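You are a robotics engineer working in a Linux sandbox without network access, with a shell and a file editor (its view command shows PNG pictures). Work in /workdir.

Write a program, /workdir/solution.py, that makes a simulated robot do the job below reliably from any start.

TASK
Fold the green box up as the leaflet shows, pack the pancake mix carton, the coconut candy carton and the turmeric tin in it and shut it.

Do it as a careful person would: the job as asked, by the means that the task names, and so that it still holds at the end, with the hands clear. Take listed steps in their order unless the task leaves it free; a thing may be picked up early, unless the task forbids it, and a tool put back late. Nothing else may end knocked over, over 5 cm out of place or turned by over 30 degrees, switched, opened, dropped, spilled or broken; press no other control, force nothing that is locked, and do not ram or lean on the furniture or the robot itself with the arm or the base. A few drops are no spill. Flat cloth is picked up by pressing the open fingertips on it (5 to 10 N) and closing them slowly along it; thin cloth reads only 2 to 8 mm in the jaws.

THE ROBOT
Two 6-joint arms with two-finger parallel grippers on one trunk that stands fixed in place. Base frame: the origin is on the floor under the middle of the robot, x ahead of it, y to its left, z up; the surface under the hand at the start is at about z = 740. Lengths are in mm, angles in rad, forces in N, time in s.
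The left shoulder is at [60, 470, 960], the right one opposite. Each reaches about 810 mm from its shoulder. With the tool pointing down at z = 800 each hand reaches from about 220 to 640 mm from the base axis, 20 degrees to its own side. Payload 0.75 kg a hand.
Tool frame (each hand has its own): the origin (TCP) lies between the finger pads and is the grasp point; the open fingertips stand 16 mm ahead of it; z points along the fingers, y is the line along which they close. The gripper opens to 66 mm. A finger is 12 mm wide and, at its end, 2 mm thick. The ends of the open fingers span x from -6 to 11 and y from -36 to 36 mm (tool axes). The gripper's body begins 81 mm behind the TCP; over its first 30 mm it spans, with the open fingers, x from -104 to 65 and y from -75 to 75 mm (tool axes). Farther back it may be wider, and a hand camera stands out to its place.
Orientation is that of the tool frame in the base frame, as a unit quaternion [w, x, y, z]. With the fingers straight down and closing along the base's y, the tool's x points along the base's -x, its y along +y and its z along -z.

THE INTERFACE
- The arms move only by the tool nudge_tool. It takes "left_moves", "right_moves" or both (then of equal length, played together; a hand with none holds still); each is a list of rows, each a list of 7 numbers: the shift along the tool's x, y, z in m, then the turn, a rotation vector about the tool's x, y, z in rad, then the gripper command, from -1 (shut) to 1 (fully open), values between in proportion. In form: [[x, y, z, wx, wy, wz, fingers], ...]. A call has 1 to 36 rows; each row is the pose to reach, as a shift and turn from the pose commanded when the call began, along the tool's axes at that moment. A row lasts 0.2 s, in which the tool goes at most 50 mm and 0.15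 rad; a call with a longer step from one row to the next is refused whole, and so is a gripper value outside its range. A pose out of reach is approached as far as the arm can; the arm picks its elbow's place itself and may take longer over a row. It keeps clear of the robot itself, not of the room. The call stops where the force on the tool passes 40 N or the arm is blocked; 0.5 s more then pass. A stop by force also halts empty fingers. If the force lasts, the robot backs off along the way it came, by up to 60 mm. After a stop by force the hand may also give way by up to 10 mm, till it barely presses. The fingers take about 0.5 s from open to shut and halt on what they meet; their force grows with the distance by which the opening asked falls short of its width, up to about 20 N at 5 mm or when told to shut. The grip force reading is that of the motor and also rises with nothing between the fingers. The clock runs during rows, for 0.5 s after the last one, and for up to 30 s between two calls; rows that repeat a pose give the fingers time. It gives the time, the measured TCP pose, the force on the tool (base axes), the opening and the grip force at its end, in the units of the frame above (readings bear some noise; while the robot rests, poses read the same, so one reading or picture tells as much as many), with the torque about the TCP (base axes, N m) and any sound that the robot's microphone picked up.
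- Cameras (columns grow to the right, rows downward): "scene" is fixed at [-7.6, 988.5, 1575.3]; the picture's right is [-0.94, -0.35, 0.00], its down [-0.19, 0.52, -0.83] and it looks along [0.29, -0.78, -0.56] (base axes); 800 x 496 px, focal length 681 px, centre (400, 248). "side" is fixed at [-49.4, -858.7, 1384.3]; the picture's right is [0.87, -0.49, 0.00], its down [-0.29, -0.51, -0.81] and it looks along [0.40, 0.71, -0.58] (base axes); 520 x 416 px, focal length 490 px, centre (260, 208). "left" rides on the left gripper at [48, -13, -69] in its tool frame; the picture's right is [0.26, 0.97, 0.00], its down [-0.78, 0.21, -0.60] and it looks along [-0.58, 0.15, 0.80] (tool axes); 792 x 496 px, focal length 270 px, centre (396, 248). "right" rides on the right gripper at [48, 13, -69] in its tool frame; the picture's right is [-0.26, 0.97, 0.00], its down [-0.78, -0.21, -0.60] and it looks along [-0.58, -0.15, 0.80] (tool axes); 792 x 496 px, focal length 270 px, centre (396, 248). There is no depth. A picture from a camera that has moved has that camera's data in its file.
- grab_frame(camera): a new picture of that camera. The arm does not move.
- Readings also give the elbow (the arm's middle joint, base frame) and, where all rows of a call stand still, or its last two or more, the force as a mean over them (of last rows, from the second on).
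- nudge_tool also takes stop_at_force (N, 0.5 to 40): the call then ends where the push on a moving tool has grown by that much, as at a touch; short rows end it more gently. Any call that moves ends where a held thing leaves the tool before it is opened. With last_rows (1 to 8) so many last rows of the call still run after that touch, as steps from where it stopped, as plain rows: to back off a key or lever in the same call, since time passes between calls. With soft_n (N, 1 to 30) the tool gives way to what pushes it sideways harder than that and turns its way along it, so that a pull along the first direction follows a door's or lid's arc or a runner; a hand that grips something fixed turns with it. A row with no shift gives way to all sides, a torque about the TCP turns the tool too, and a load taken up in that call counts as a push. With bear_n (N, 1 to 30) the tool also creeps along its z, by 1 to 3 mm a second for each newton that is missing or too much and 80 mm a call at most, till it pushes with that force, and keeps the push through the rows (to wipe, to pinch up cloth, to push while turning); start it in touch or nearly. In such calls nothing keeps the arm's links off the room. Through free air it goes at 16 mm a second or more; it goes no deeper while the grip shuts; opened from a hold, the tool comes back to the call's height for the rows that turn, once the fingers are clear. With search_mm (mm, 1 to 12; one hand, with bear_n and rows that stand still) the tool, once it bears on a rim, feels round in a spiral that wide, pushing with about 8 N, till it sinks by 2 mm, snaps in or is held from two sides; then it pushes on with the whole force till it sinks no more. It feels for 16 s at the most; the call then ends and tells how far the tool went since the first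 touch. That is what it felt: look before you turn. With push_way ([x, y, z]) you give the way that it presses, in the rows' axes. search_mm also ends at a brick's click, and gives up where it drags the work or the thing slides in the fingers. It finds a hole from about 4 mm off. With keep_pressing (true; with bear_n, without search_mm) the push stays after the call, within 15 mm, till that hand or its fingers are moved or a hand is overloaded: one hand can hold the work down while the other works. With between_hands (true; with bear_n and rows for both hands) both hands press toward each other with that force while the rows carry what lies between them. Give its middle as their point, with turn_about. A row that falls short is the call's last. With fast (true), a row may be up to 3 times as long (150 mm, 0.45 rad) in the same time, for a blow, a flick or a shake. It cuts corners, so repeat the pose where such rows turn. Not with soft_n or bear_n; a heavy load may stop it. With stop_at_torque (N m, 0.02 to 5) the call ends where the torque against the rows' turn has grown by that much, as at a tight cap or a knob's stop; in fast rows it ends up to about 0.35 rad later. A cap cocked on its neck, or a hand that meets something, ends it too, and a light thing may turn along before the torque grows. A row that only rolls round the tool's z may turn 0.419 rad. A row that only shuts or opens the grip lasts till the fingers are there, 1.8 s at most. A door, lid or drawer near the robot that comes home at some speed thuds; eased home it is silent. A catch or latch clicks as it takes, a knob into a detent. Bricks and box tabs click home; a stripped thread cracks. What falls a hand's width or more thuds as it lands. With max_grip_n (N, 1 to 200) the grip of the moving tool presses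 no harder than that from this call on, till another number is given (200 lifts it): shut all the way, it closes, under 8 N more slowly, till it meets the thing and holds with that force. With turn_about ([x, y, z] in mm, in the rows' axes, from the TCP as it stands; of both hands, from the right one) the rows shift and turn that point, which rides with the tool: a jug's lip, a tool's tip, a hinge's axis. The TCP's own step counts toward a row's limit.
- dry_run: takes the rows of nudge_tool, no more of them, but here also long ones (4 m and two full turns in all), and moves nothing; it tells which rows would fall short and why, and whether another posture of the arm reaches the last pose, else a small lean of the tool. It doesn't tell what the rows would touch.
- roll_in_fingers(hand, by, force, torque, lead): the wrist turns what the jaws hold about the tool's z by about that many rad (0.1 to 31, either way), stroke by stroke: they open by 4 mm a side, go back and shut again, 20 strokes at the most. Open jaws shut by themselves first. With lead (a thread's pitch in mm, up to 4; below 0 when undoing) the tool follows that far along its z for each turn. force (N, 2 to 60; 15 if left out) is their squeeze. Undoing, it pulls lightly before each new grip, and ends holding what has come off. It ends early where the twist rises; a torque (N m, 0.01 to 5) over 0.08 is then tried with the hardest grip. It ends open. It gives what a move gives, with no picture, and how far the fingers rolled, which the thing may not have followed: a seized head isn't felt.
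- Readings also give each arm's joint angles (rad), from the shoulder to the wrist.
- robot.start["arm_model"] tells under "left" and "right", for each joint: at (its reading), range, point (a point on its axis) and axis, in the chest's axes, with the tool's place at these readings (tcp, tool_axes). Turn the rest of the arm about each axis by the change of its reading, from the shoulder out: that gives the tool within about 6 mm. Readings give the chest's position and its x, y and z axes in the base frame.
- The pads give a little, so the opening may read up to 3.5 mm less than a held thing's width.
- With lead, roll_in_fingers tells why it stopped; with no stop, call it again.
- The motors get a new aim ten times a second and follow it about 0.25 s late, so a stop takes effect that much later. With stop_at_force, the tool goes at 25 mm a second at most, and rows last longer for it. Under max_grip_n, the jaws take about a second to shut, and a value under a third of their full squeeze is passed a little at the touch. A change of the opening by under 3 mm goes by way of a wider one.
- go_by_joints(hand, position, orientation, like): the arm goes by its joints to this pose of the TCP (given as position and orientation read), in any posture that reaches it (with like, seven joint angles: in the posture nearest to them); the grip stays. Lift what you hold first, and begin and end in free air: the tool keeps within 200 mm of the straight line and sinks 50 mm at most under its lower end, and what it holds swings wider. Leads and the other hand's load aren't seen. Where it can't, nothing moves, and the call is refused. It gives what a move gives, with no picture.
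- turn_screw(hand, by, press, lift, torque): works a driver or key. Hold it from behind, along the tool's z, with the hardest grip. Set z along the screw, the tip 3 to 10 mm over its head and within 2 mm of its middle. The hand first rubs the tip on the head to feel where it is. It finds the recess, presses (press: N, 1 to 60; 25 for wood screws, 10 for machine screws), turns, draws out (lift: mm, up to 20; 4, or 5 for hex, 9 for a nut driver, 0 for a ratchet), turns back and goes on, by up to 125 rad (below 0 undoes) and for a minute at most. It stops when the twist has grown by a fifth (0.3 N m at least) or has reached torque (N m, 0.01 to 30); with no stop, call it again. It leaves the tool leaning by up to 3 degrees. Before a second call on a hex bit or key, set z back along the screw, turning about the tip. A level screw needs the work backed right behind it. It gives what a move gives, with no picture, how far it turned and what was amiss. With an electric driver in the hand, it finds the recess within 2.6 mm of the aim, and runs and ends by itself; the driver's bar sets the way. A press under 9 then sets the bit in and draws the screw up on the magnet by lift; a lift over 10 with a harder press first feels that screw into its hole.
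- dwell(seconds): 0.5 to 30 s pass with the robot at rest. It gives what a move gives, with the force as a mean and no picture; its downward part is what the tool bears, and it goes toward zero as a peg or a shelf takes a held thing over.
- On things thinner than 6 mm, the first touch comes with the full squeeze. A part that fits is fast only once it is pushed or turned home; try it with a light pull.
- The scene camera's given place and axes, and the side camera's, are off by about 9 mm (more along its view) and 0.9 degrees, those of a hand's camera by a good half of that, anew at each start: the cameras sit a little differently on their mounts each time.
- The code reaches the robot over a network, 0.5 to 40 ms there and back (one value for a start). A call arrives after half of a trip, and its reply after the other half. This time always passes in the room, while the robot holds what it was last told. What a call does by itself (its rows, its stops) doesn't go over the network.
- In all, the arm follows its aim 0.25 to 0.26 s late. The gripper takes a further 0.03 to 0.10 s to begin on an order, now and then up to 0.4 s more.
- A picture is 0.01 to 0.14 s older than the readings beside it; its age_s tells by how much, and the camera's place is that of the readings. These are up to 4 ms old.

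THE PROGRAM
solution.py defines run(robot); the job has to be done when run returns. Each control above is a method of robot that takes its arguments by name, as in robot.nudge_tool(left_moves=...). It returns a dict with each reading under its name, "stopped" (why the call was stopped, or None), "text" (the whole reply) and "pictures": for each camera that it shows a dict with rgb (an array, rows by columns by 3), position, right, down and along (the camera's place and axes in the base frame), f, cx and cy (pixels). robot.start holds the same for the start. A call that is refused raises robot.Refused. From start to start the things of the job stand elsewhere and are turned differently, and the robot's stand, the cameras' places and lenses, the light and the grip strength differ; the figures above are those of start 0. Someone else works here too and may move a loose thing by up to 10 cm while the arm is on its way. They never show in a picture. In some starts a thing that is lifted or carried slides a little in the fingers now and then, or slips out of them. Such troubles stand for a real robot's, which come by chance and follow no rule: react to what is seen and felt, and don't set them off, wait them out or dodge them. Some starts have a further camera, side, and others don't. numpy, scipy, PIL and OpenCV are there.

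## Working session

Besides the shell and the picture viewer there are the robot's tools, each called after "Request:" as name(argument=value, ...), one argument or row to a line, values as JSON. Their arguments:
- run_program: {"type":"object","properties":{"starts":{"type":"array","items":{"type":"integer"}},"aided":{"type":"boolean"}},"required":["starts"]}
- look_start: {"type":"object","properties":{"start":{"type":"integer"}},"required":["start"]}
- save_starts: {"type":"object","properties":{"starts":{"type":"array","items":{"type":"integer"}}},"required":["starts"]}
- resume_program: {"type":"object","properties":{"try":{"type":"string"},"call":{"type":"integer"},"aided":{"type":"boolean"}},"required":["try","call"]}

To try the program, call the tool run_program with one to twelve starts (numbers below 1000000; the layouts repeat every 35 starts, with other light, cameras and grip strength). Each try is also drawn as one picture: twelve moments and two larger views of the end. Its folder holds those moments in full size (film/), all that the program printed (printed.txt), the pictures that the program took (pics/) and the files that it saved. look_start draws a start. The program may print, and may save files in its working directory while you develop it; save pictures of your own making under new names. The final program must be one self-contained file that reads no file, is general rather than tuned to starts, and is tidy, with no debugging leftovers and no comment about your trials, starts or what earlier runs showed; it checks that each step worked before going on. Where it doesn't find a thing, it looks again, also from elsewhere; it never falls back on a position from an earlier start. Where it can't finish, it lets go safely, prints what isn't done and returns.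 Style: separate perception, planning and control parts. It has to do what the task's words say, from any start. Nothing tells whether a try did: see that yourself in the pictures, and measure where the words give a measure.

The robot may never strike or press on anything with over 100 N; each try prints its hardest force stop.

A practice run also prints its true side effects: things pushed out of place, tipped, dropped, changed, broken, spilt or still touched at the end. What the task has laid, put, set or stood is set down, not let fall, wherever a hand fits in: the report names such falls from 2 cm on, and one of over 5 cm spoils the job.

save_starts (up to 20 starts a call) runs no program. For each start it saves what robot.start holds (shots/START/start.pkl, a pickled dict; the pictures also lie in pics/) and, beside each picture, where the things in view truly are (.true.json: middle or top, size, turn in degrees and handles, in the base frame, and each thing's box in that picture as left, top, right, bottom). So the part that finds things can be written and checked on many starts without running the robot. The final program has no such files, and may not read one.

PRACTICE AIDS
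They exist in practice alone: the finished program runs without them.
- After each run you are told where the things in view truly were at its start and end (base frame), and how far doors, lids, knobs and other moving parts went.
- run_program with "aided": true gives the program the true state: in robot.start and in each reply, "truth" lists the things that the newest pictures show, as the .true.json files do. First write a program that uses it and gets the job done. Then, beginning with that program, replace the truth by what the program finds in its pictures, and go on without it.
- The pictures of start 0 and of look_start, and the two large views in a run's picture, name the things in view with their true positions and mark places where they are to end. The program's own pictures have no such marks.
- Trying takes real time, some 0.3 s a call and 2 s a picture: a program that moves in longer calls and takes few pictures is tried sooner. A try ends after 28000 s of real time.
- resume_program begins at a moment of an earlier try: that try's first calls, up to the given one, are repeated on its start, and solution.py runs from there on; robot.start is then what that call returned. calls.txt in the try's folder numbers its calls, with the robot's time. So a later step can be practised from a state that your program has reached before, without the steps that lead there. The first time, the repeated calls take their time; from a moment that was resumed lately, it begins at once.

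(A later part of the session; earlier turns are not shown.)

View /workdir/tmp/v.png

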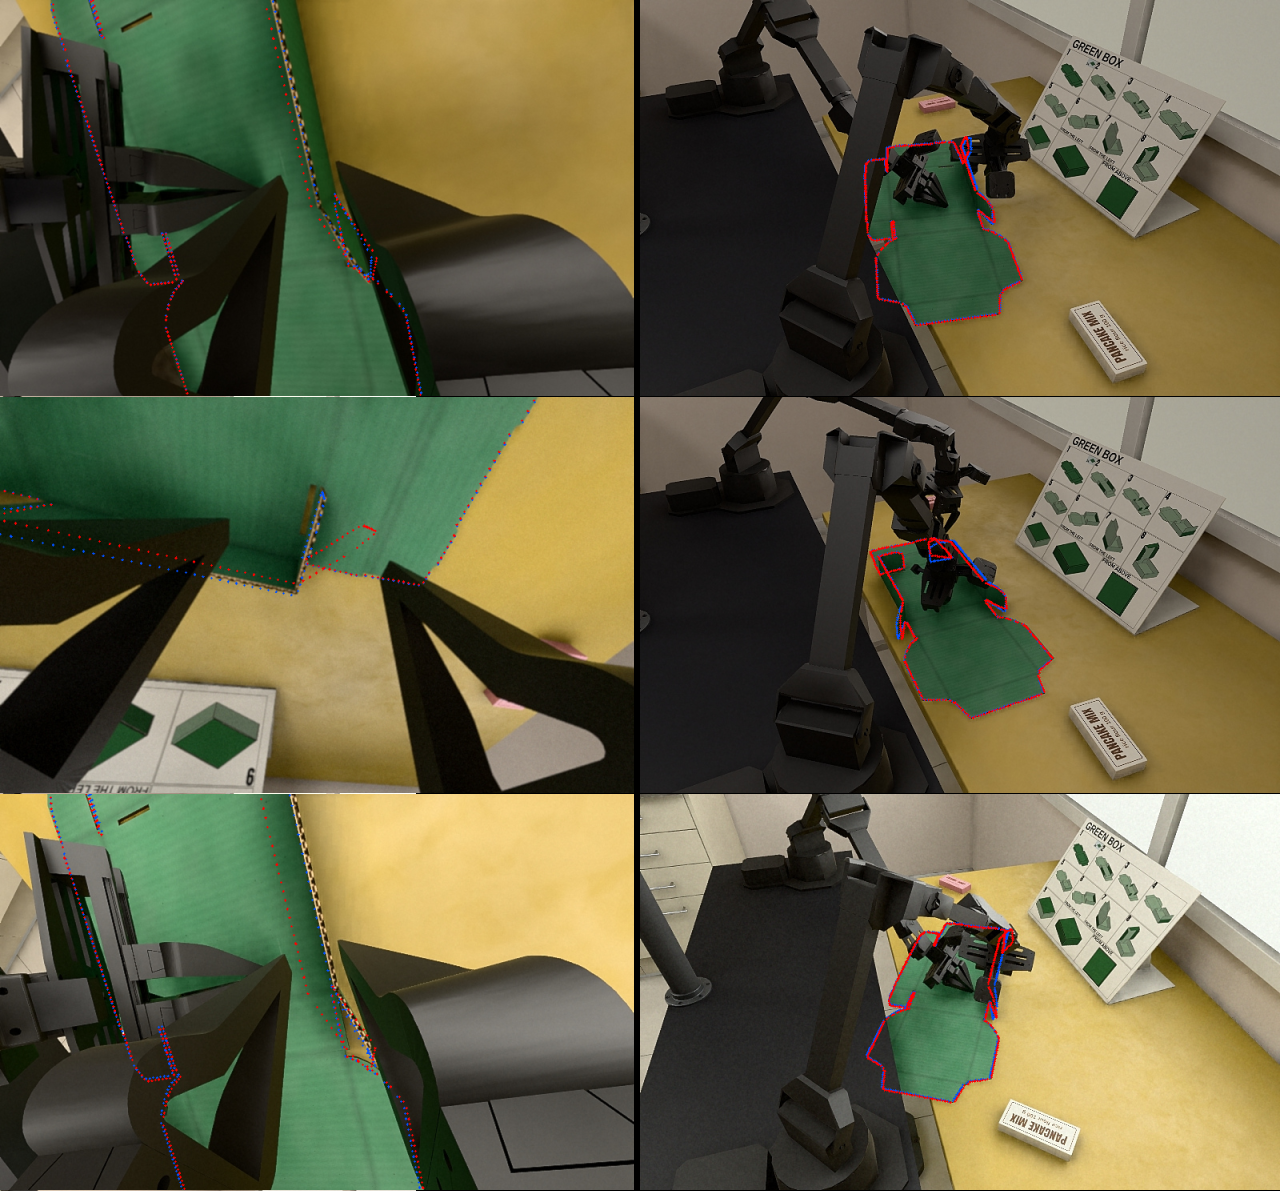

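```bash
cd /workdir; wc -l src/*.py; cat src/a_model.py
```

```text
   320 src/a_model.py
   456 src/b_perception.py
   630 src/c_planning.py
   223 src/d_control.py
   883 src/e_job.py
  2512 total
"""Fold a mailer box with two arms, pack three goods in it and shut it."""
import re
from collections import Counter
from functools import cached_property
from itertools import product

import cv2
import numpy as np
from scipy.optimize import minimize
from scipy.spatial.distance import cdist
from scipy.spatial.transform import Rotation

# =====================================================================================
# MODELS: rigid motions, the arms and the card. Lengths in mm, angles in rad.
# =====================================================================================

HANDS = ("left", "right")
TABLE_Z = 740.0
X, Y, Z = np.eye(3)
TIP, TIP_HALF = np.array([4.0, 0.0, 16.0]), 5.1  # the middle of the fingers' ends in the tool's frame, and half their width
rad = np.radians


class Failed(Exception):
    """A step did not work and could not be put right."""


class Stopped(Failed):
    """The robot ended a move early."""


def unit(v):
    v = np.asarray(v, float)
    return v / np.linalg.norm(v)


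def turn(vector):
    """Rotation matrix of a rotation vector."""
    return cv2.Rodrigues(np.asarray(vector, float))[0]


def turn_vector(matrix):
    return Rotation.from_matrix(matrix).as_rotvec()


def pose(position=(0, 0, 0), rotation=None):
    T = np.eye(4)
    T[:3, 3] = position
    if rotation is not None:
        T[:3, :3] = rotation
    return T


def inverse(T):
    return pose(-T[:3, :3].T @ T[:3, 3], T[:3, :3].T)


def apply(T, points):
    return np.asarray(points, float) @ T[:3, :3].T + T[:3, 3]


def about(point, vector):
    """The motion that turns by a rotation vector about a point."""
    R = turn(vector)
    return pose(np.asarray(point, float) - R @ point, R)


def on_table(x, y, yaw):
    return pose((x, y, TABLE_Z), turn(Z * yaw))


def yaw_of(T):
    return np.arctan2(T[1, 0], T[0, 0])


def wrap(angle):
    return (angle + np.pi) % (2 * np.pi) - np.pi


def blend(A, B, share):
    """The pose that lies this share of the way from A to B."""
    R = A[:3, :3] @ turn(share * turn_vector(A[:3, :3].T @ B[:3, :3]))
    return pose(A[:3, 3] + share * (B[:3, 3] - A[:3, 3]), R)


def apart(A, B):
    """Distance and angle between two poses."""
    cosine = (np.trace(A[:3, :3].T @ B[:3, :3]) - 1) / 2
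    return np.linalg.norm(A[:3, 3] - B[:3, 3]), np.arccos(np.clip(cosine, -1, 1))


def other(hand):
    return "right" if hand == "left" else "left"


class Arm:
    """Kinematics of one arm. Its six joints leave out the reading that never changes."""

    JOINTS = [0, 1, 3, 4, 5, 6]
    ELBOW, FOREARM, HAND = np.array([59.55, 0.0, 300.0]), 300.0, 199.8

    def __init__(self, hand, start):
        model = start["arm_model"][hand]
        self.side = 1.0 if hand == "left" else -1.0
        self.shoulder = np.array(model["point"][1]) + np.round(start["chest position"])
        self.limits = np.array(model["range"])[self.JOINTS]

    def links(self, q):
        """Elbow, wrist, the joints' axes and the tool's pose."""
        R, axes, turned = np.eye(3), [], []
        for angle, axis in zip(q, (-self.side * Z, Y, Y, -self.side * Z, Y, -self.side * Z)):
            axes.append(R @ axis)
            R = R @ turn(axis * angle)
            turned.append(R)
        elbow = self.shoulder + turned[1] @ self.ELBOW
        wrist = elbow + self.FOREARM * turned[2][:, 2]
        return elbow, wrist, np.array(axes), pose(wrist + self.HAND * R[:, 2], R)

    def tool(self, q):
        return self.links(q)[3]

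    def joints(self, T, near=None):
        """Joint angles for a tool pose with the elbow up, or None where there are none."""
        d = T[:3, 3] - self.HAND * T[:3, 2] - self.shoulder
        upper, span = np.linalg.norm(self.ELBOW), np.linalg.norm(d)
        if not 120.0 < span < upper + self.FOREARM - 0.5:
            return None
        offset = np.arctan2(self.ELBOW[0], self.ELBOW[2])
        bend = np.arccos((span**2 - upper**2 - self.FOREARM**2) / (2 * upper * self.FOREARM))
        rise = np.arctan2(self.FOREARM * np.sin(bend), upper + self.FOREARM * np.cos(bend))
        heading = np.arctan2(d[1], d[0])
        shoulder = np.arctan2(np.hypot(d[0], d[1]), d[2]) - rise - offset
        W = (turn(Z * heading) @ turn(Y * (shoulder + bend + offset))).T @ T[:3, :3]
        roll, pitch, spin = (np.arctan2(W[1, 2], W[0, 2]), np.arccos(np.clip(W[2, 2], -1, 1)),
                             np.arctan2(W[2, 1], -W[2, 0]))
        s = -self.side
        options = [np.array([s * heading, shoulder, bend + offset, s * wrap(roll + flip), sign * pitch,
                             s * wrap(spin + flip)]) for flip, sign in ((0, 1), (np.pi, -1))]
        q = options[0] if near is None else min(options, key=lambda o: abs(o[3] - near[3]))
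        return q if np.all((q > self.limits[:, 0] + 0.01) & (q < self.limits[:, 1] - 0.01)) else None

    def levers(self, q, point):
        """How fast a point that rides on the tool moves with each joint, one row a joint."""
        elbow, wrist, axes, _ = self.links(q)
        return np.cross(axes, point - np.array([self.shoulder, self.shoulder, elbow, wrist, wrist, wrist]))

    def weight_torques(self, q):
        """Roughly what the arm's own weight asks of each joint, in N m."""
        elbow, wrist, axes, T = self.links(q)
        masses = ((1, 0.3 * self.shoulder + 0.7 * elbow, 0.79), (3, 0.38 * elbow + 0.62 * wrist, 0.73),
                  (5, apply(T, (-10.0, 0.0, -117.0)), 0.72))
        pivots = (self.shoulder, self.shoulder, elbow, wrist, wrist, wrist)
        torques = np.zeros(6)
        for link, centre, mass in masses:
            for j in range(1, link + 1):
                arm = centre - pivots[j]
                torques[j] += 0.00981 * mass * (axes[j][1] * arm[0] - axes[j][0] * arm[1])
        return torques


class Calibration:
    """How a hand and its camera truly lie, given the arm's joint readings.

    The values are six joint offsets, six sags per N m of weight, and the camera's shift and turn
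    on its mount.
    """

    SPREAD = np.r_[[0.03] * 6, 1e-5, 0.002, 0.004, 0.015, 0.015, 1e-5, [4.0] * 3, [0.008] * 3]

    def __init__(self, arm):
        self.arm = arm
        self.values = np.zeros(18)
        right, along = unit((0.2567 * arm.side, 0.9665, 0.0)), unit((-0.5774, 0.1533 * arm.side, 0.8019))
        down = unit(np.cross(along, right))
        self.mount = pose((47.8, -12.6 * arm.side, -69.4), np.array([np.cross(down, along), down, along]).T)

    def error(self, q):
        return self.values[:6] + self.values[6:12] * self.arm.weight_torques(q)

    def tool(self, q):
        return self.arm.tool(q + self.error(q))

    def camera_in_tool(self):
        return pose(self.mount[:3, 3] + self.values[12:15], turn(self.values[15:]) @ self.mount[:3, :3])

    def joints(self, T, near=None):
        """The readings at which the tool truly has this pose."""
        q = self.arm.joints(T, near)
        return None if q is None else q - self.error(q)


# The blank lies flat in the box's frame: origin under the middle of its floor, y toward the lid.
CARD = 2.9
HALF_WIDTH, HALF_DEPTH, WALL = 91.5, 96.6, 53.0
EAR_HINGE, WING_HINGE = 93.3, 87.0
TOP_HINGE, INNER_HINGE, LID_HINGE, FLAP_HINGE = -149.5, -156.3, 149.6, 332.5


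class Panel:
    """One stiff piece of the blank, with the crease that joins it to its parent."""

    def __init__(self, parent, pivot, outward, outline):
        self.parent = parent
        self.pivot = np.array([*pivot, CARD / 2])
        self.outward = np.array([*outward, 0.0])
        self.axis = np.cross(self.outward, Z)
        corners = np.array(outline, float)
        following = np.roll(corners, -1, axis=0)
        if np.sum(corners[:, 0] * following[:, 1] - corners[:, 1] * following[:, 0]) < 0:
            corners = corners[::-1]
        self.corners = np.c_[corners, np.zeros(len(corners))]
        points, normals = [], []
        for a, b in zip(self.corners, np.roll(self.corners, -1, axis=0)):
            for step in np.arange(3.0, np.linalg.norm(b - a) - 2.9, 5.0):
                points.append(a + step * unit(b - a))
                normals.append(np.cross(unit(b - a), Z))
        self.edge_points, self.edge_normals = np.array(points), np.array(normals)
        grid = np.array(list(product(*(np.arange(c.min() + 3.3, c.max(), 7.0) for c in corners.T), [CARD / 2])))
        self.face_points = grid[self.holds(grid)]

    def holds(self, points):
        """Which points of the flat blank's frame lie on this panel, by the hull of its outline."""
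        hull = cv2.convexHull(self.corners[:, :2].astype(np.float32))[:, 0]
        outward = (np.roll(hull, -1, axis=0) - hull)[:, ::-1] * (1, -1)
        return np.all(points[..., :2] @ outward.T <= np.sum(hull * outward, axis=1), axis=-1)


def make_panels():
    def both(half):
        return half + [(-x, y) for x, y in reversed(half)]

    panels = {
        "floor": Panel(None, (0, 0), (0, 1), both([(HALF_WIDTH, -HALF_DEPTH), (HALF_WIDTH, HALF_DEPTH)])),
        "front": Panel("floor", (0, -HALF_DEPTH), (0, -1), both([(91.5, -HALF_DEPTH), (91.5, TOP_HINGE)])),
        "top": Panel("front", (0, TOP_HINGE), (0, -1), both([(89.3, TOP_HINGE), (89.3, INNER_HINGE)])),
        "inner": Panel("top", (0, INNER_HINGE), (0, -1), both(
            [(89.2, INNER_HINGE), (86.4, -207.3), (68, -207.3), (66, -210.3), (35, -210.3), (33, -207.3)])),
        "back": Panel("floor", (0, HALF_DEPTH), (0, 1), both([(89.5, HALF_DEPTH), (89.5, LID_HINGE)])),
        "lid": Panel("back", (0, LID_HINGE), (0, 1), both([(WING_HINGE, LID_HINGE), (WING_HINGE, FLAP_HINGE)])),
        "flap": Panel("lid", (0, FLAP_HINGE), (0, 1), both([(82.2, FLAP_HINGE), (70, 377)])),
    }
    for s, name in ((1, "near"), (-1, "far")):
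        def mirrored(outline, sy=1):
            return [(s * x, sy * y) for x, y in outline]

        ear = [(94.0, EAR_HINGE), (143, EAR_HINGE), (143, 133.3), (133.6, 152.4), (94.0, 152.4)]
        panels[name + " side"] = Panel("floor", (s * HALF_WIDTH, 0), (s, 0), mirrored(
            [(HALF_WIDTH, -EAR_HINGE), (144.9, -EAR_HINGE), (144.9, EAR_HINGE), (HALF_WIDTH, EAR_HINGE)]))
        panels[name + " front ear"] = Panel(name + " side", (s * 118.7, -EAR_HINGE), (0, -1), mirrored(ear, -1))
        panels[name + " back ear"] = Panel(name + " side", (s * 118.7, EAR_HINGE), (0, 1), mirrored(ear))
        panels[name + " wing"] = Panel("lid", (s * WING_HINGE, 255.0), (s, 0), mirrored(
            [(WING_HINGE, 153.3), (101, 162), (113.5, 175.7), (121.8, 188.5), (129, 202.5), (129, 308.7),
             (WING_HINGE, 325.8)]))
    return panels


PANELS = make_panels()
TRAVEL = {"side": (0, 105), "ear": (-54, 108), "front": (0, 93), "top": (0, 63), "inner": (0, 72),
          "back": (0, 92), "lid": (0, 94), "wing": (0, 111), "flap": (0, 99)}


class Box:
    """Where the box lies and how far each crease is folded, from 0 when flat."""

    def __init__(self, place, angles=None):
        self.place = place
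        self.angles = dict.fromkeys(PANELS, 0.0) | (angles or {})

    def folded(self, angles):
        return Box(self.place, self.angles | angles)

    def frames(self):
        """For each panel, the motion from the flat blank's frame to the room."""
        frames = {}
        for name, panel in PANELS.items():
            before = frames[panel.parent] if panel.parent else self.place
            frames[name] = before @ about(panel.pivot, panel.axis * self.angles[name])
        return frames

    @staticmethod
    def hangs_on(name, crease):
        while name and name != crease:
            name = PANELS[name].parent
        return name is not None


def family(name):
    return [n for n in PANELS if Box.hangs_on(n, name)]


def cut_edge(name):
    """The points of a panel's outline where the card ends, and their normals."""
    panel = PANELS[name]
    beyond = panel.edge_points + 1.5 * panel.edge_normals
    joined = [n for n in PANELS if n == panel.parent or PANELS[n].parent == name]
    free = ~np.any([PANELS[n].holds(beyond) for n in joined], axis=0)
    return panel.edge_points[free], panel.edge_normals[free]


CUT_EDGES = {name: cut_edge(name) for name in PANELS}


class Good:
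    """A thing to pack: its size, its colour, and its place in the box, where its length lies along y."""

    def __init__(self, size, kind, berth, round_=False):
        self.size, self.kind, self.round = np.array(size, float), kind, round_
        self.plain = 0.38 if round_ else 0.52
        self.berth = pose((*berth, CARD), turn(Z * np.pi / 2))
        if round_:
            around = np.linspace(0, 2 * np.pi, 24, endpoint=False)
            outline = np.c_[np.cos(around), np.sin(around)]
        else:
            outline = np.array([(1, 1), (-1, 1), (-1, -1), (1, -1)])
        self.foot = np.c_[outline * self.size[:2] / 2, np.zeros(len(outline))]


GOODS = {"pancake mix carton": Good((130, 55, 24), "white", (35, 0)),
         "coconut candy carton": Good((100, 45, 20), "pink", (-39, -24)),
         "turmeric tin": Good((54, 54, 22), "orange", (-35, 60), True)}
```

```bash
cd /workdir; sed -n 1,420p src/e_job.py
```

```text
# =====================================================================================
# CONTROL: the job
# =====================================================================================

class Job:
    def __init__(self, robot):
        self.hands = Hands(robot)
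        self.arms = {h: self.hands[h].arm for h in HANDS}
        self.cameras = [name for name in robot.start["pictures"] if name not in HANDS]
        self.box = self.leaflet = self.table = self.table_edge = None
        self.places, self.riding, self.pins, self.loose = {}, {}, {}, {}

    def obstacles(self, without=None, leaflet=True):
        """Balls on the leaflet and on the goods that lie about."""
        goods = [good_balls(n, T) for n, T in self.places.items() if n != without and n not in self.riding]
        return np.vstack([np.zeros((0, 4)), *goods] + ([leaflet_balls(self.leaflet)] if leaflet and self.leaflet is not None else []))

    def look_from(self, left, right):
        poses = {"left": looking_pose(1, *left), "right": looking_pose(-1, *right)}
        self.hands.move({h: [T, T] for h, T in poses.items()}, step=45)
        return [self.hands.look(h) for h in HANDS]

    def survey(self):
        """Find everything, and calibrate both arms on the blank's outline."""
        hands = self.hands
        calibrations = [hands[h].calibration for h in HANDS]
        first = [hands.look(h) for h in HANDS]
        high = first + [view for look in HIGH_LOOKS for view in self.look_from(look, look)]
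        fixed = [hands.look(camera) for camera in self.cameras]
        place = find_blank(high + fixed)
        if place is None:
            raise Failed("the green box was not found")
        low = [view for looks in zip(INNER_LOOKS, OUTER_LOOKS) for view in self.look_from(*looks)]
        hands.move({"left": [looking_pose(1, *OUTER_LOOKS[-1])]}, step=45)
        low += [view for looks in list(zip(OUTER_LOOKS, INNER_LOOKS))[::-1] for view in self.look_from(*looks)]
        box, _, _ = fit_box(high, Box(place), shift=25, reaches=(40, 30, 20, 12, 8, 5), calibrations=calibrations)
        self.box, agreeing, _ = fit_box(high + low, box, shift=25, reaches=(30, 20, 12, 8, 5, 3, 3), calibrations=calibrations)
        fit_box(fixed, self.box, shift=0.01, reaches=(20, 12, 8, 5, 3))
        hands.mounts = {camera: view.camera for camera, view in zip(self.cameras, fixed)}
        views = high + low + fixed
        self.leaflet, self.table_edge = find_leaflet(high + fixed), find_table_edge(high + fixed)
        self.table = find_table(views)
        if self.leaflet is not None:
            x, y = apply(inverse(self.leaflet), np.dstack([GRID, np.zeros(GRID.shape[:2])]))[..., :2].transpose(2, 0, 1)
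            self.table &= (x < 0) | (np.abs(y) > 215)
        print("survey", agreeing, np.round(self.box.place[:2, 3]), "edge", self.table_edge, "leaflet", np.round(self.leaflet[:2, 3]))  # DEBUG
        for name in GOODS:
            self.look_for(name, views)
        for hand in HANDS[::-1]:
            self.park(hand)

    def look_over(self, look=HIGH_LOOKS[1]):
        """Pictures of the whole table, with both hands high up and out of the way."""
        for h in HANDS[::-1]:
            self.go(h, Way(looking_pose(self.arms[h].side, *look), OPEN))
        return [self.hands.look(camera) for camera in (*HANDS, *self.cameras)]

    def look_for(self, name, views=()):
        """Find a good wherever it lies on the table, from more places as long as it does not show."""
        views = list(views)
        for look in (None, *HIGH_LOOKS[::-1], OUTER_LOOKS[-1]):
            views += self.look_over(look) if look else []
            place = find_good(views, name, self.table) if views else None
            if place is not None:
                self.places[name] = place
                return
        raise Failed(f"the {name} was not found")

    def expect(self, name, usual, low=None, high=None):
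        """Take a crease to stand at its usual degrees. With a range, the next look measures it."""
        self.box = self.box.folded({name: rad(usual)})
        if high is not None:
            self.loose[name] = (low, high)

    def locate(self, views=(), cameras=None):
        """Bring the model of the box up to date, with new pictures of all cameras that see anything."""
        cameras = [h for h in HANDS if h not in self.pins] + self.cameras if cameras is None else cameras
        views = [*views, *map(self.hands.look, cameras)]
        loose, self.loose = self.loose, {}
        self.keep("see", views, dict(guess=(self.box.place, self.box.angles), loose=loose, pins=list(self.pins)))  # DEBUG
        box = track_box(views, self.box, loose, 4 if self.pins else 9)
        print("  misfit %.3f" % misfit(views, box))  # DEBUG
        if misfit(views, box) > 0.04:
            box = min(box, track_box(views, search_place(views, self.box), loose, 9), key=lambda b: misfit(views, b))
        shift, self.box = apart(self.box.place, box.place)[0], box
        for name in self.riding:
            self.places[name] = box.place @ self.riding[name]
        if self.pins and shift > 25:
            raise Failed("the box has moved")

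    def inspect(self, worker, stance):
        """Locate the box from where a hand is and also from aside, so that even a slight lift of a panel shows."""
        hands = self.hands
        here, views = Way(hands[worker].goal, OPEN), [hands.look(worker)]
        obstacles = np.vstack([self.obstacles(), standing_balls(self.box), hands.balls(other(worker))])
        glance = plan_glance(self.arms[worker], self.box, stance, obstacles)
        if glance:
            self.go(worker, glance)
        self.locate(views)
        if glance:
            self.go(worker, here)

    def workplace(self, x, y, yaw, margin):
        """A place for the box near the wanted one, well on the table and clear of the leaflet."""
        place = on_table(max(x, self.table_edge + 70), y, rad(yaw))
        return place if self.leaflet is None else clear_of_leaflet(self.box, place, self.leaflet, margin)

    def make_room(self, target):
        for name in sorted(GOODS, key=lambda name: -abs(self.places[name][1, 3])):
            if in_the_way(name, self.places[name], self.box, target):
                self.carry(name, free_spot(name, self.places[name], self.box, target, self.table, self.table_edge, self.obstacles(name)))

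    def angle(self, name):
        """How far a crease is folded, in degrees. The two creases of the wall's top count as one."""
        return np.degrees(self.box.angles[name] + (self.box.angles["inner"] if name == "top" else 0))

    @property
    def lid_angle(self):
        """How far the lid has come from lying open, in degrees: 180 when shut."""
        return self.angle("back") + self.angle("lid")

    def go(self, name, way):
        self.hands.go(name, way, np.vstack([self.obstacles(), standing_balls(self.box)]))

    def park(self, name):
        point = np.array([330.0, 380.0 * self.arms[name].side, 900.0])
        self.go(name, Way(pose(point, leaning(self.arms[name], point, 0)), OPEN))

    def press(self, ways, force, above=35):
        """Bring hands down on way points till each bears with about this force."""
        for h, way in ways.items():
            self.go(h, way.shifted(above * Z))
            self.pins[h] = (way, force, 0.6 * force)
        self.hands.move({h: [w.shifted(8 * Z)] for h, w in ways.items()}, step=9, free=False)
        self.hands.move({h: [w.shifted(0 * Z, -Z * share * force) for share in (0, 0.3, 0.6)] for h, w in ways.items()}, step=6, free=False)
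        self.keep_pressing()
        return {h: self.pins[h][2] for h in ways}

    def keep_pressing(self):
        """Put right the force of the hands that hold something down."""
        for _ in range(4):
            ways = {}
            for h, (way, force, push) in self.pins.items():
                missing = force - self.hands[h].force[2]
                if abs(missing) > 3.5:
                    push = max(push + np.clip(0.8 * missing, -8, 8), 0.4 * force)
                    self.pins[h], ways[h] = (way, force, push), [way.shifted(0 * Z, -Z * push)]
            if not ways:
                break
            self.hands.move(ways, free=False)

    def let_up(self, *names, height=45):
        goals = {h: self.hands[h].goal for h in names}
        self.pins = {h: pin for h, pin in self.pins.items() if h not in names}
        self.hands.move({h: [T, pose(10 * Z) @ T, pose(height * Z) @ T] for h, T in goals.items()}, step=10, free=False)

    def drag(self, place):
        """Slide the blank to a place with a hand at each end of its floor."""
        plans = plan_drag(self.arms, self.box, place, self.table_edge, self.obstacles())
        spots, plans = {h: (0, plans[h][0], CARD) for h in HANDS}, {h: plans[h][1] for h in HANDS}
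        push = self.press(plans, 14)
        hands = self.hands
        first = {h: hands[h].pose[:3, 3] for h in HANDS}
        shifts = {h: [apply(blend(self.box.place, place, share), spot) - apply(self.box.place, spot)
                      for share in np.linspace(0.125, 1, 8)] for h, spot in spots.items()}
        hands.move({h: [plans[h].shifted(s, -Z * push[h]) for s in shifts[h]] for h in HANDS}, step=8, free=False)
        lead = dict.fromkeys(HANDS, 0 * Z)
        for _ in range(3):
            short = {h: (shifts[h][-1] - hands[h].pose[:3, 3] + first[h]) * (1, 1, 0) for h in HANDS}

            if max(map(np.linalg.norm, short.values())) < 3:
                break
            lead = {h: lead[h] + short[h] for h in HANDS}
            hands.move({h: [plans[h].shifted(shifts[h][-1] + lead[h], -Z * push[h])] for h in HANDS}, step=5, free=False)
        for hand in (hands[h] for h in HANDS):
            hand.aim = hand.q
        self.let_up(*HANDS)
        self.box = Box(place, self.box.angles)
        self.locate()

    def touch_down(self, name, way):
        """Lower a hand toward a way point in small steps, till it rests lightly on what lies about there."""
        hands, hand = self.hands, self.hands[name]
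        hands.move({name: [way.shifted(10 * Z), way.shifted(5 * Z)]}, step=4, free=False)
        free, lowest, unmoved = hand.force[2], hand.pose[2, 3], 0
        for height in np.arange(3.8, -18, -1.2):
            hands.move({name: [way.shifted(height * Z)]}, free=False)
            unmoved = (unmoved + 1) * (hand.pose[2, 3] > lowest - 0.4)
            lowest = hand.pose[2, 3]
            eased = 1.5 * unmoved * (lowest < way.T[2, 3] + 2.5)

            if unmoved and hand.force[2] > free + 7 - eased:
                break

    def raise_end(self, stance):
        """Lift the lid's end of the blank by friction on its edge, so that it comes to rest a little off the table."""
        hands, hand = self.hands, self.hands["right"]
        hands.move({"right": [stance.way(stance.OUTER, stance.length + 14, 9, SCOOP)]}, max_grip_n=200)
        hands.settle("right")
        self.touch_down("right", stance.way(stance.OUTER, stance.length + 14, -CARD / 2, SCOOP))
        hands.set_grip("right", [0.0] * 6, 4)
        self.report("edge w%.0f" % hand.width, "right", stance)  # DEBUG
        first = stance.place(hand.pose, stance.OUTER, hand.width)[1]
        hand.restart_from(holding_way(stance, 0, first - 7, -9))
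        ways = [holding_way(stance, 0, first - low, -7) for low in (5, 3, 3)]
        radius, width = stance.length + 13 - (OPEN - hand.width) / 2, hand.width
        ways += [edge_way(stance, a, radius, first, width) for a in (0.2, 0.6, 1.2, 2, 3.5, 5.5, 8, 11, 14, 17, 20, 23, 23, 23)]
        hands.move({"right": ways}, step=13, free=False, slew=0.008, max_grip_n=5)
        self.report("raised w%.0f" % hand.width, "right", stance)  # DEBUG
        hands.move({"right": [edge_way(stance, a, radius, first, width) for a in (23, 23, 18, 13, 9)]}, step=13, free=False, max_grip_n=5)
        self.report("lowered w%.0f" % hand.width, "right", stance)  # DEBUG
        hands.set_grip("right", [OPEN] * 2, 200)
        hands.move({"right": [stance.way(stance.OUTER, stance.length + 14, 62, SCOOP)]}, step=15, free=False)
        self.expect("lid", 3, 0, 16)

    def bend_lid(self, stance, angle):
        """Get a fingertip under the lid's end and fold it up well beyond where it is to rest."""
        hands = self.hands
        out, up = stance.edge(angle)
        low = max(up - 16, 2.5)
        hands.move({"right": [stance.way(stance.OUTER, out + 14, low + rise, RAMP) for rise in (20, 0)]}, step=12, free=False)
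        hands.settle("right")
        hands.move({"right": [stance.way(stance.OUTER, out - 22, low, RAMP)]}, step=6, free=False)
        self.report("under", "right", stance)  # DEBUG
        hands.move({"right": bending_ways(stance, np.linspace(angle + 4, LID_SET, 12))}, step=20, free=False)
        hands.dwell(4)
        self.report("up", "right", stance)  # DEBUG
        ways = bending_ways(stance, np.linspace(LID_SET, 0.4 * LID_SET, 6))
        hands.move({"right": ways + [ways[-1].shifted(stance.frame[:3, :3] @ (45, 0, 20))]}, step=20, free=False)
        self.expect("lid", 35, 0, 50)

    def crease_lid(self):
        """Fold the lid up some way, and crease its wings and its flap while they are in the air."""
        stance, swept = plan_precrease(self.arms, self.box, "lid", self.obstacles())
        lid = card_balls(self.box.folded({"lid": rad(LID_SET)}), family("lid"))
        pin = plan_pin(self.arms["left"], self.box, [(0, 128), (0, 136)], [(swept, 16, 0), (lid, 8, 0), (standing_balls(self.box), 4, 0), (self.obstacles(), 15, 0)])
        self.park("left")
        self.go("right", stance.way(stance.OUTER, stance.length + 14, 30, SCOOP))
        self.press({"left": pin}, 20)
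        self.locate()
        for _ in range(7):
            if self.angle("lid") > 25:
                break
            if self.angle("lid") > 2:
                self.bend_lid(stance.on(self.box), self.angle("lid"))
            else:
                self.raise_end(stance.on(self.box))
            self.inspect("right", stance)
        else:
            raise Failed("the lid could not be lifted")
        for name in ("far wing", "near wing", "flap"):
            for _ in range(2):
                if self.angle(name) < PRECREASED and self.angle("lid") > 10:
                    self.turn_pinched(name, *((108, 1) if name == "flap" else (88, self.angle("lid"))))
                    self.locate()
        self.let_up("left")
        self.locate()

    def turn_pinched(self, name, final, lid):
        """Pinch a wing or the flap of the raised lid and turn it to some degrees, while the lid comes to some others."""
        hands, first = self.hands, (self.angle(name), self.angle("lid"))
        hold = plan_pinch(self.arms, self.box, name, np.linspace(first, (final, lid), 5), np.vstack([self.obstacles(), hands.balls("left")]))
        start = pinching_ways(self.box, name, *hold, [first], 36.0)[0]
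        self.go("right", start.shifted(-(95 if "wing" in name else 55) * start.T[:3, 2]))
        hands.move({"right": [start]}, step=12)
        hands.settle("right")
        hands.set_grip("right", [0.0] * 3, 200)
        print(" pinched", name, hold, hands["right"].width, short(true_box(hands)))  # DEBUG
        hands.move({"right": pinching_ways(self.box, name, *hold, np.linspace(first, (final, lid), 14))}, step=25, free=False)
        hands.dwell(2.5)
        print(" turned", hands["right"].width, hands["right"].force, short(true_box(hands)), np.round(true_box(hands).place[:2, 3]))  # DEBUG
        back = pinching_ways(self.box, name, *hold, np.linspace((final, lid), (final / 2, max(lid, 6)), 6))
        free = Way(back[-1].T, 30.0)
        hands.move({"right": back + [free, free, free.shifted(-(95 if "wing" in name else 55) * free.T[:3, 2])]}, step=20, free=False)
        self.expect(name, 0.6 * final - 6, 0, 90)
        self.expect("lid", max(lid, 12), 0, 45)

    def catch_edge(self, worker, stance, force):
        """Set the outer fingertip on the table beside a flat edge and shut it softly against that. Gives its height."""
        hands, hand = self.hands, self.hands[worker]
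        hands.move({worker: [stance.way(stance.OUTER, stance.length + 9, 9, SCOOP)]}, max_grip_n=200)
        hands.settle(worker)
        way = stance.way(stance.OUTER, stance.length + 5, -CARD / 2, SCOOP)
        self.touch_down(worker, way)
        height = stance.place(hand.pose, stance.OUTER)[1]
        if height < -6:  # The edge overhangs the table, and the inner fingertip has met the card.
            hands.move({worker: [way.shifted((height + 9) * Z)]}, free=False)
            hands.settle(worker)
        give = stance.across(hand.give(way.at, stance.frame[:3, 0] * (force + 4)))
        sink, T = max((5 + give[0]) * np.sin(rad(-SCOOP)) + give[1], 0) + 1, hand.goal
        ways = [Way(pose(-Z * sink * share) @ T, width) for share, width in ((0.3, OPEN), (0.55, 56), (0.8, 46), (1, 34), (1, 0), (1, 0), (1, 0))]
        hands.move({worker: ways}, step=50, free=False, max_grip_n=force)
        self.tipnote("caught", worker, stance)  # DEBUG
        return max(stance.place(hand.pose, stance.OUTER, hand.width)[1], -1) - np.sin(rad(-SCOOP)) * (OPEN - hand.width) / 2

    def lever_side(self, worker, stance):
        """Crease a flat side by one of its ears, which is far easier to lift, so that it stays off the table."""
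        hands, hand = self.hands, self.hands[worker]
        low = self.catch_edge(worker, stance, 6)
        hand.restart_from(levering_ways(stance, low - 7, [(0, 0)])[0])
        ways = [levering_ways(stance, low - slack, [(0, 0)])[0] for slack in (5, 3.5, 2, 1)]
        deep = self.angle(stance.ear) > 7
        ways += levering_ways(stance, low, LEVER_STEPS if deep else LEVER_STEPS[:7])
        hands.move({worker: ways}, step=20, free=False, slew=0.010, max_grip_n=6)
        self.tipnote("levered", worker, stance)  # DEBUG
        self.expect(stance.name, 15 if deep else 1, 0, 36)
        self.expect(stance.ear, 27 if deep else 13, -3, 60)
        self.let_panel_go(worker, stance)

    def lift_by_tip(self, worker, stance):
        """Crease a flat panel that bends easily by friction on its edge, so that it stays off the table."""
        hands, hand = self.hands, self.hands[worker]
        low = self.catch_edge(worker, stance, 6)
        hand.restart_from(holding_way(stance, 0, low - 7, 4))
        ways = [holding_way(stance, 0, low - slack, 4) for slack in (5, 3.5, 2, 1)]
        ways += [holding_way(stance, a, polar(stance.length, a)[1] + low, 4) for a in 56 * np.linspace(0.08, 1, 12) ** 1.5]
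        hands.move({worker: ways}, step=20, free=False, slew=0.010, max_grip_n=6)
        self.tipnote("tipped", worker, stance)  # DEBUG
        self.expect("top", 13, 0, 39)
        self.expect("inner", 4)
        self.let_panel_go(worker, stance)

    def let_panel_go(self, worker, stance):
        hand = self.hands[worker]
        outs = stance.place(hand.pose, stance.OUTER, hand.width)[0] + 20, stance.length + 9
        self.hands.set_grip(worker, [OPEN], 200)
        self.hands.move({worker: [stance.way(stance.OUTER, out, 66, SCOOP) for out in outs]}, step=12, free=False)

    def lift_panel(self, worker, stance):
        """Get a fingertip well under a raised edge and carry it on till it stands steeply."""
        hands, hand, angle = self.hands, self.hands[worker], self.angle(stance.name)
        out, up = stance.edge(angle)
        low = max(up - 11, 1.5)
        hands.move({worker: [stance.way(stance.OUTER, out + beside, height, SCOOP) for beside, height in ((12, 62), (10, low + 8), (5, low))]},
                   step=12, free=False, max_grip_n=200)
        hands.set_grip(worker, [0.0] * 5, 6)
        self.tipnote("deep", worker, stance)  # DEBUG
        ways = [holding_way(stance, a, stance.edge(a)[1] + max(low - up, -9), 4) for a in np.linspace(angle, 66, 10)]
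        hands.move({worker: ways}, step=20, free=False, slew=0.010, max_grip_n=7)
        self.tipnote("raised", worker, stance)  # DEBUG

    def tipnote(self, tag, worker, stance):  # DEBUG
        b = true_box(self.hands); stance = stance.on(b)  # DEBUG
        print(" ", tag, np.round(b.place[:2, 3]), round(np.degrees(yaw_of(b.place))), short(b, 0.01), "tip", np.round(stance.place(self.hands[worker].pose, 1, self.hands[worker].width), 1), "w%.0f" % self.hands[worker].width, np.round(stance.across(self.hands[worker].force)), np.round(self.hands[other(worker)].force))  # DEBUG

    def get_behind(self, worker, stance):
        """Lift a panel till it is seen to lean on the fingertip. Gives the stance as the box then lies."""
        name, least = stance.name, 6
        self.locate()
        for _ in range(10):
            self.keep_pressing()
            stance, rest, front = stance.on(self.box), self.angle(name), self.angle("front")
            if rest > 52:
                out, up = stance.edge(min(rest, 85))
                self.hands.move({worker: [stance.way(stance.OUTER, out + 14, up + rise, SCOOP) for rise in (15, -12)]}, step=12, free=False)
                return stance
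            if rest >= least:
                self.lift_panel(worker, stance)
                if name == "top":
                    self.expect("front", 23)
                self.expect(name, 48 if name == "top" else 77, 0, 93)
                self.locate()
                if self.angle(name) > (32 if name == "top" else 55):
                    return stance.on(self.box)
                self.let_panel_go(worker, stance)
                if name == "top":
                    self.expect("front", front, 0, 30)
                self.expect(name, rest, 0, 60)
                least = min(rest + 3, 13)
            elif "side" in name:
                self.lever_side(worker, ear_stance(self.box, stance))
                least = 6
            elif name == "top":
                self.lift_by_tip(worker, stance)
                least = 6
            else:
                break
            self.inspect(worker, stance)
        raise Failed(f"the {name} could not be lifted")

    def press_over(self, worker, stance, final):
        """Push a standing panel over and bear down on it. Gives whether it got to about so many degrees."""
        hands, hand, radius = self.hands, self.hands[worker], stance.length - 10

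        def tip():
            return stance.place(hand.pose, stance.OUTER, hand.width)

        ways = over_ways(stance, np.linspace(88, 132, 6))
        hands.move({worker: ways}, step=6, free=False, max_grip_n=200)
        self.report("over", worker, stance)  # DEBUG
        aim, goal = polar(radius, 132, CARD / 2), polar(radius, final, CARD / 2)
        aim += (aim - tip()).clip(-5, 5) * (1, 0)
        give = stance.across(hand.give(ways[-1].at, stance.frame[:3, [0, 2]] @ polar(1, 234)))
        slant = np.array([-np.clip(give[0] / give[1], 0.45, 0.9), -1])
        for _ in range(8):
            miss = tip()[1] - goal[1]
            if miss < 1:
                break
            aim += np.clip(min(0.7 * miss + 1.5, (30 - np.linalg.norm(hand.force)) / 2), 0, 10) * slant
            hands.move({worker: [stance.way(stance.OUTER, *aim, SCOOP / 2, AJAR, (-3, -5))] * 6}, step=3, free=False)
            self.report("down", worker, stance)  # DEBUG
        return tip()[1] - goal[1] < 3.5

    def push_over(self, worker, stance, final, hold):
        """Fold a raised panel over to some degrees, and hold it there. Gives the force with which it resisted."""
        hands, finger, radius = self.hands, stance.OUTER, stance.length - 10
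        hands[worker].grip = hands[worker].width
        if "side" in stance.name:
            hands.move({worker: sweeping_ways(stance, np.linspace(0, 90, 7))}, step=20, free=False, max_grip_n=200)
            hands.dwell(1)
            self.tipnote("swept", worker, stance)  # DEBUG
            hands.move({worker: sweeping_ways(stance, np.linspace(75, 0, 6))}, step=20, free=False)
            self.tipnote("back", worker, stance)  # DEBUG
        for tries_left in (2, 1, 0):
            if self.press_over(worker, stance, final) or not tries_left:
                break
            hands.move({worker: over_ways(stance, (125, 105, 88))}, step=10, free=False)
        hands.dwell(hold)
```

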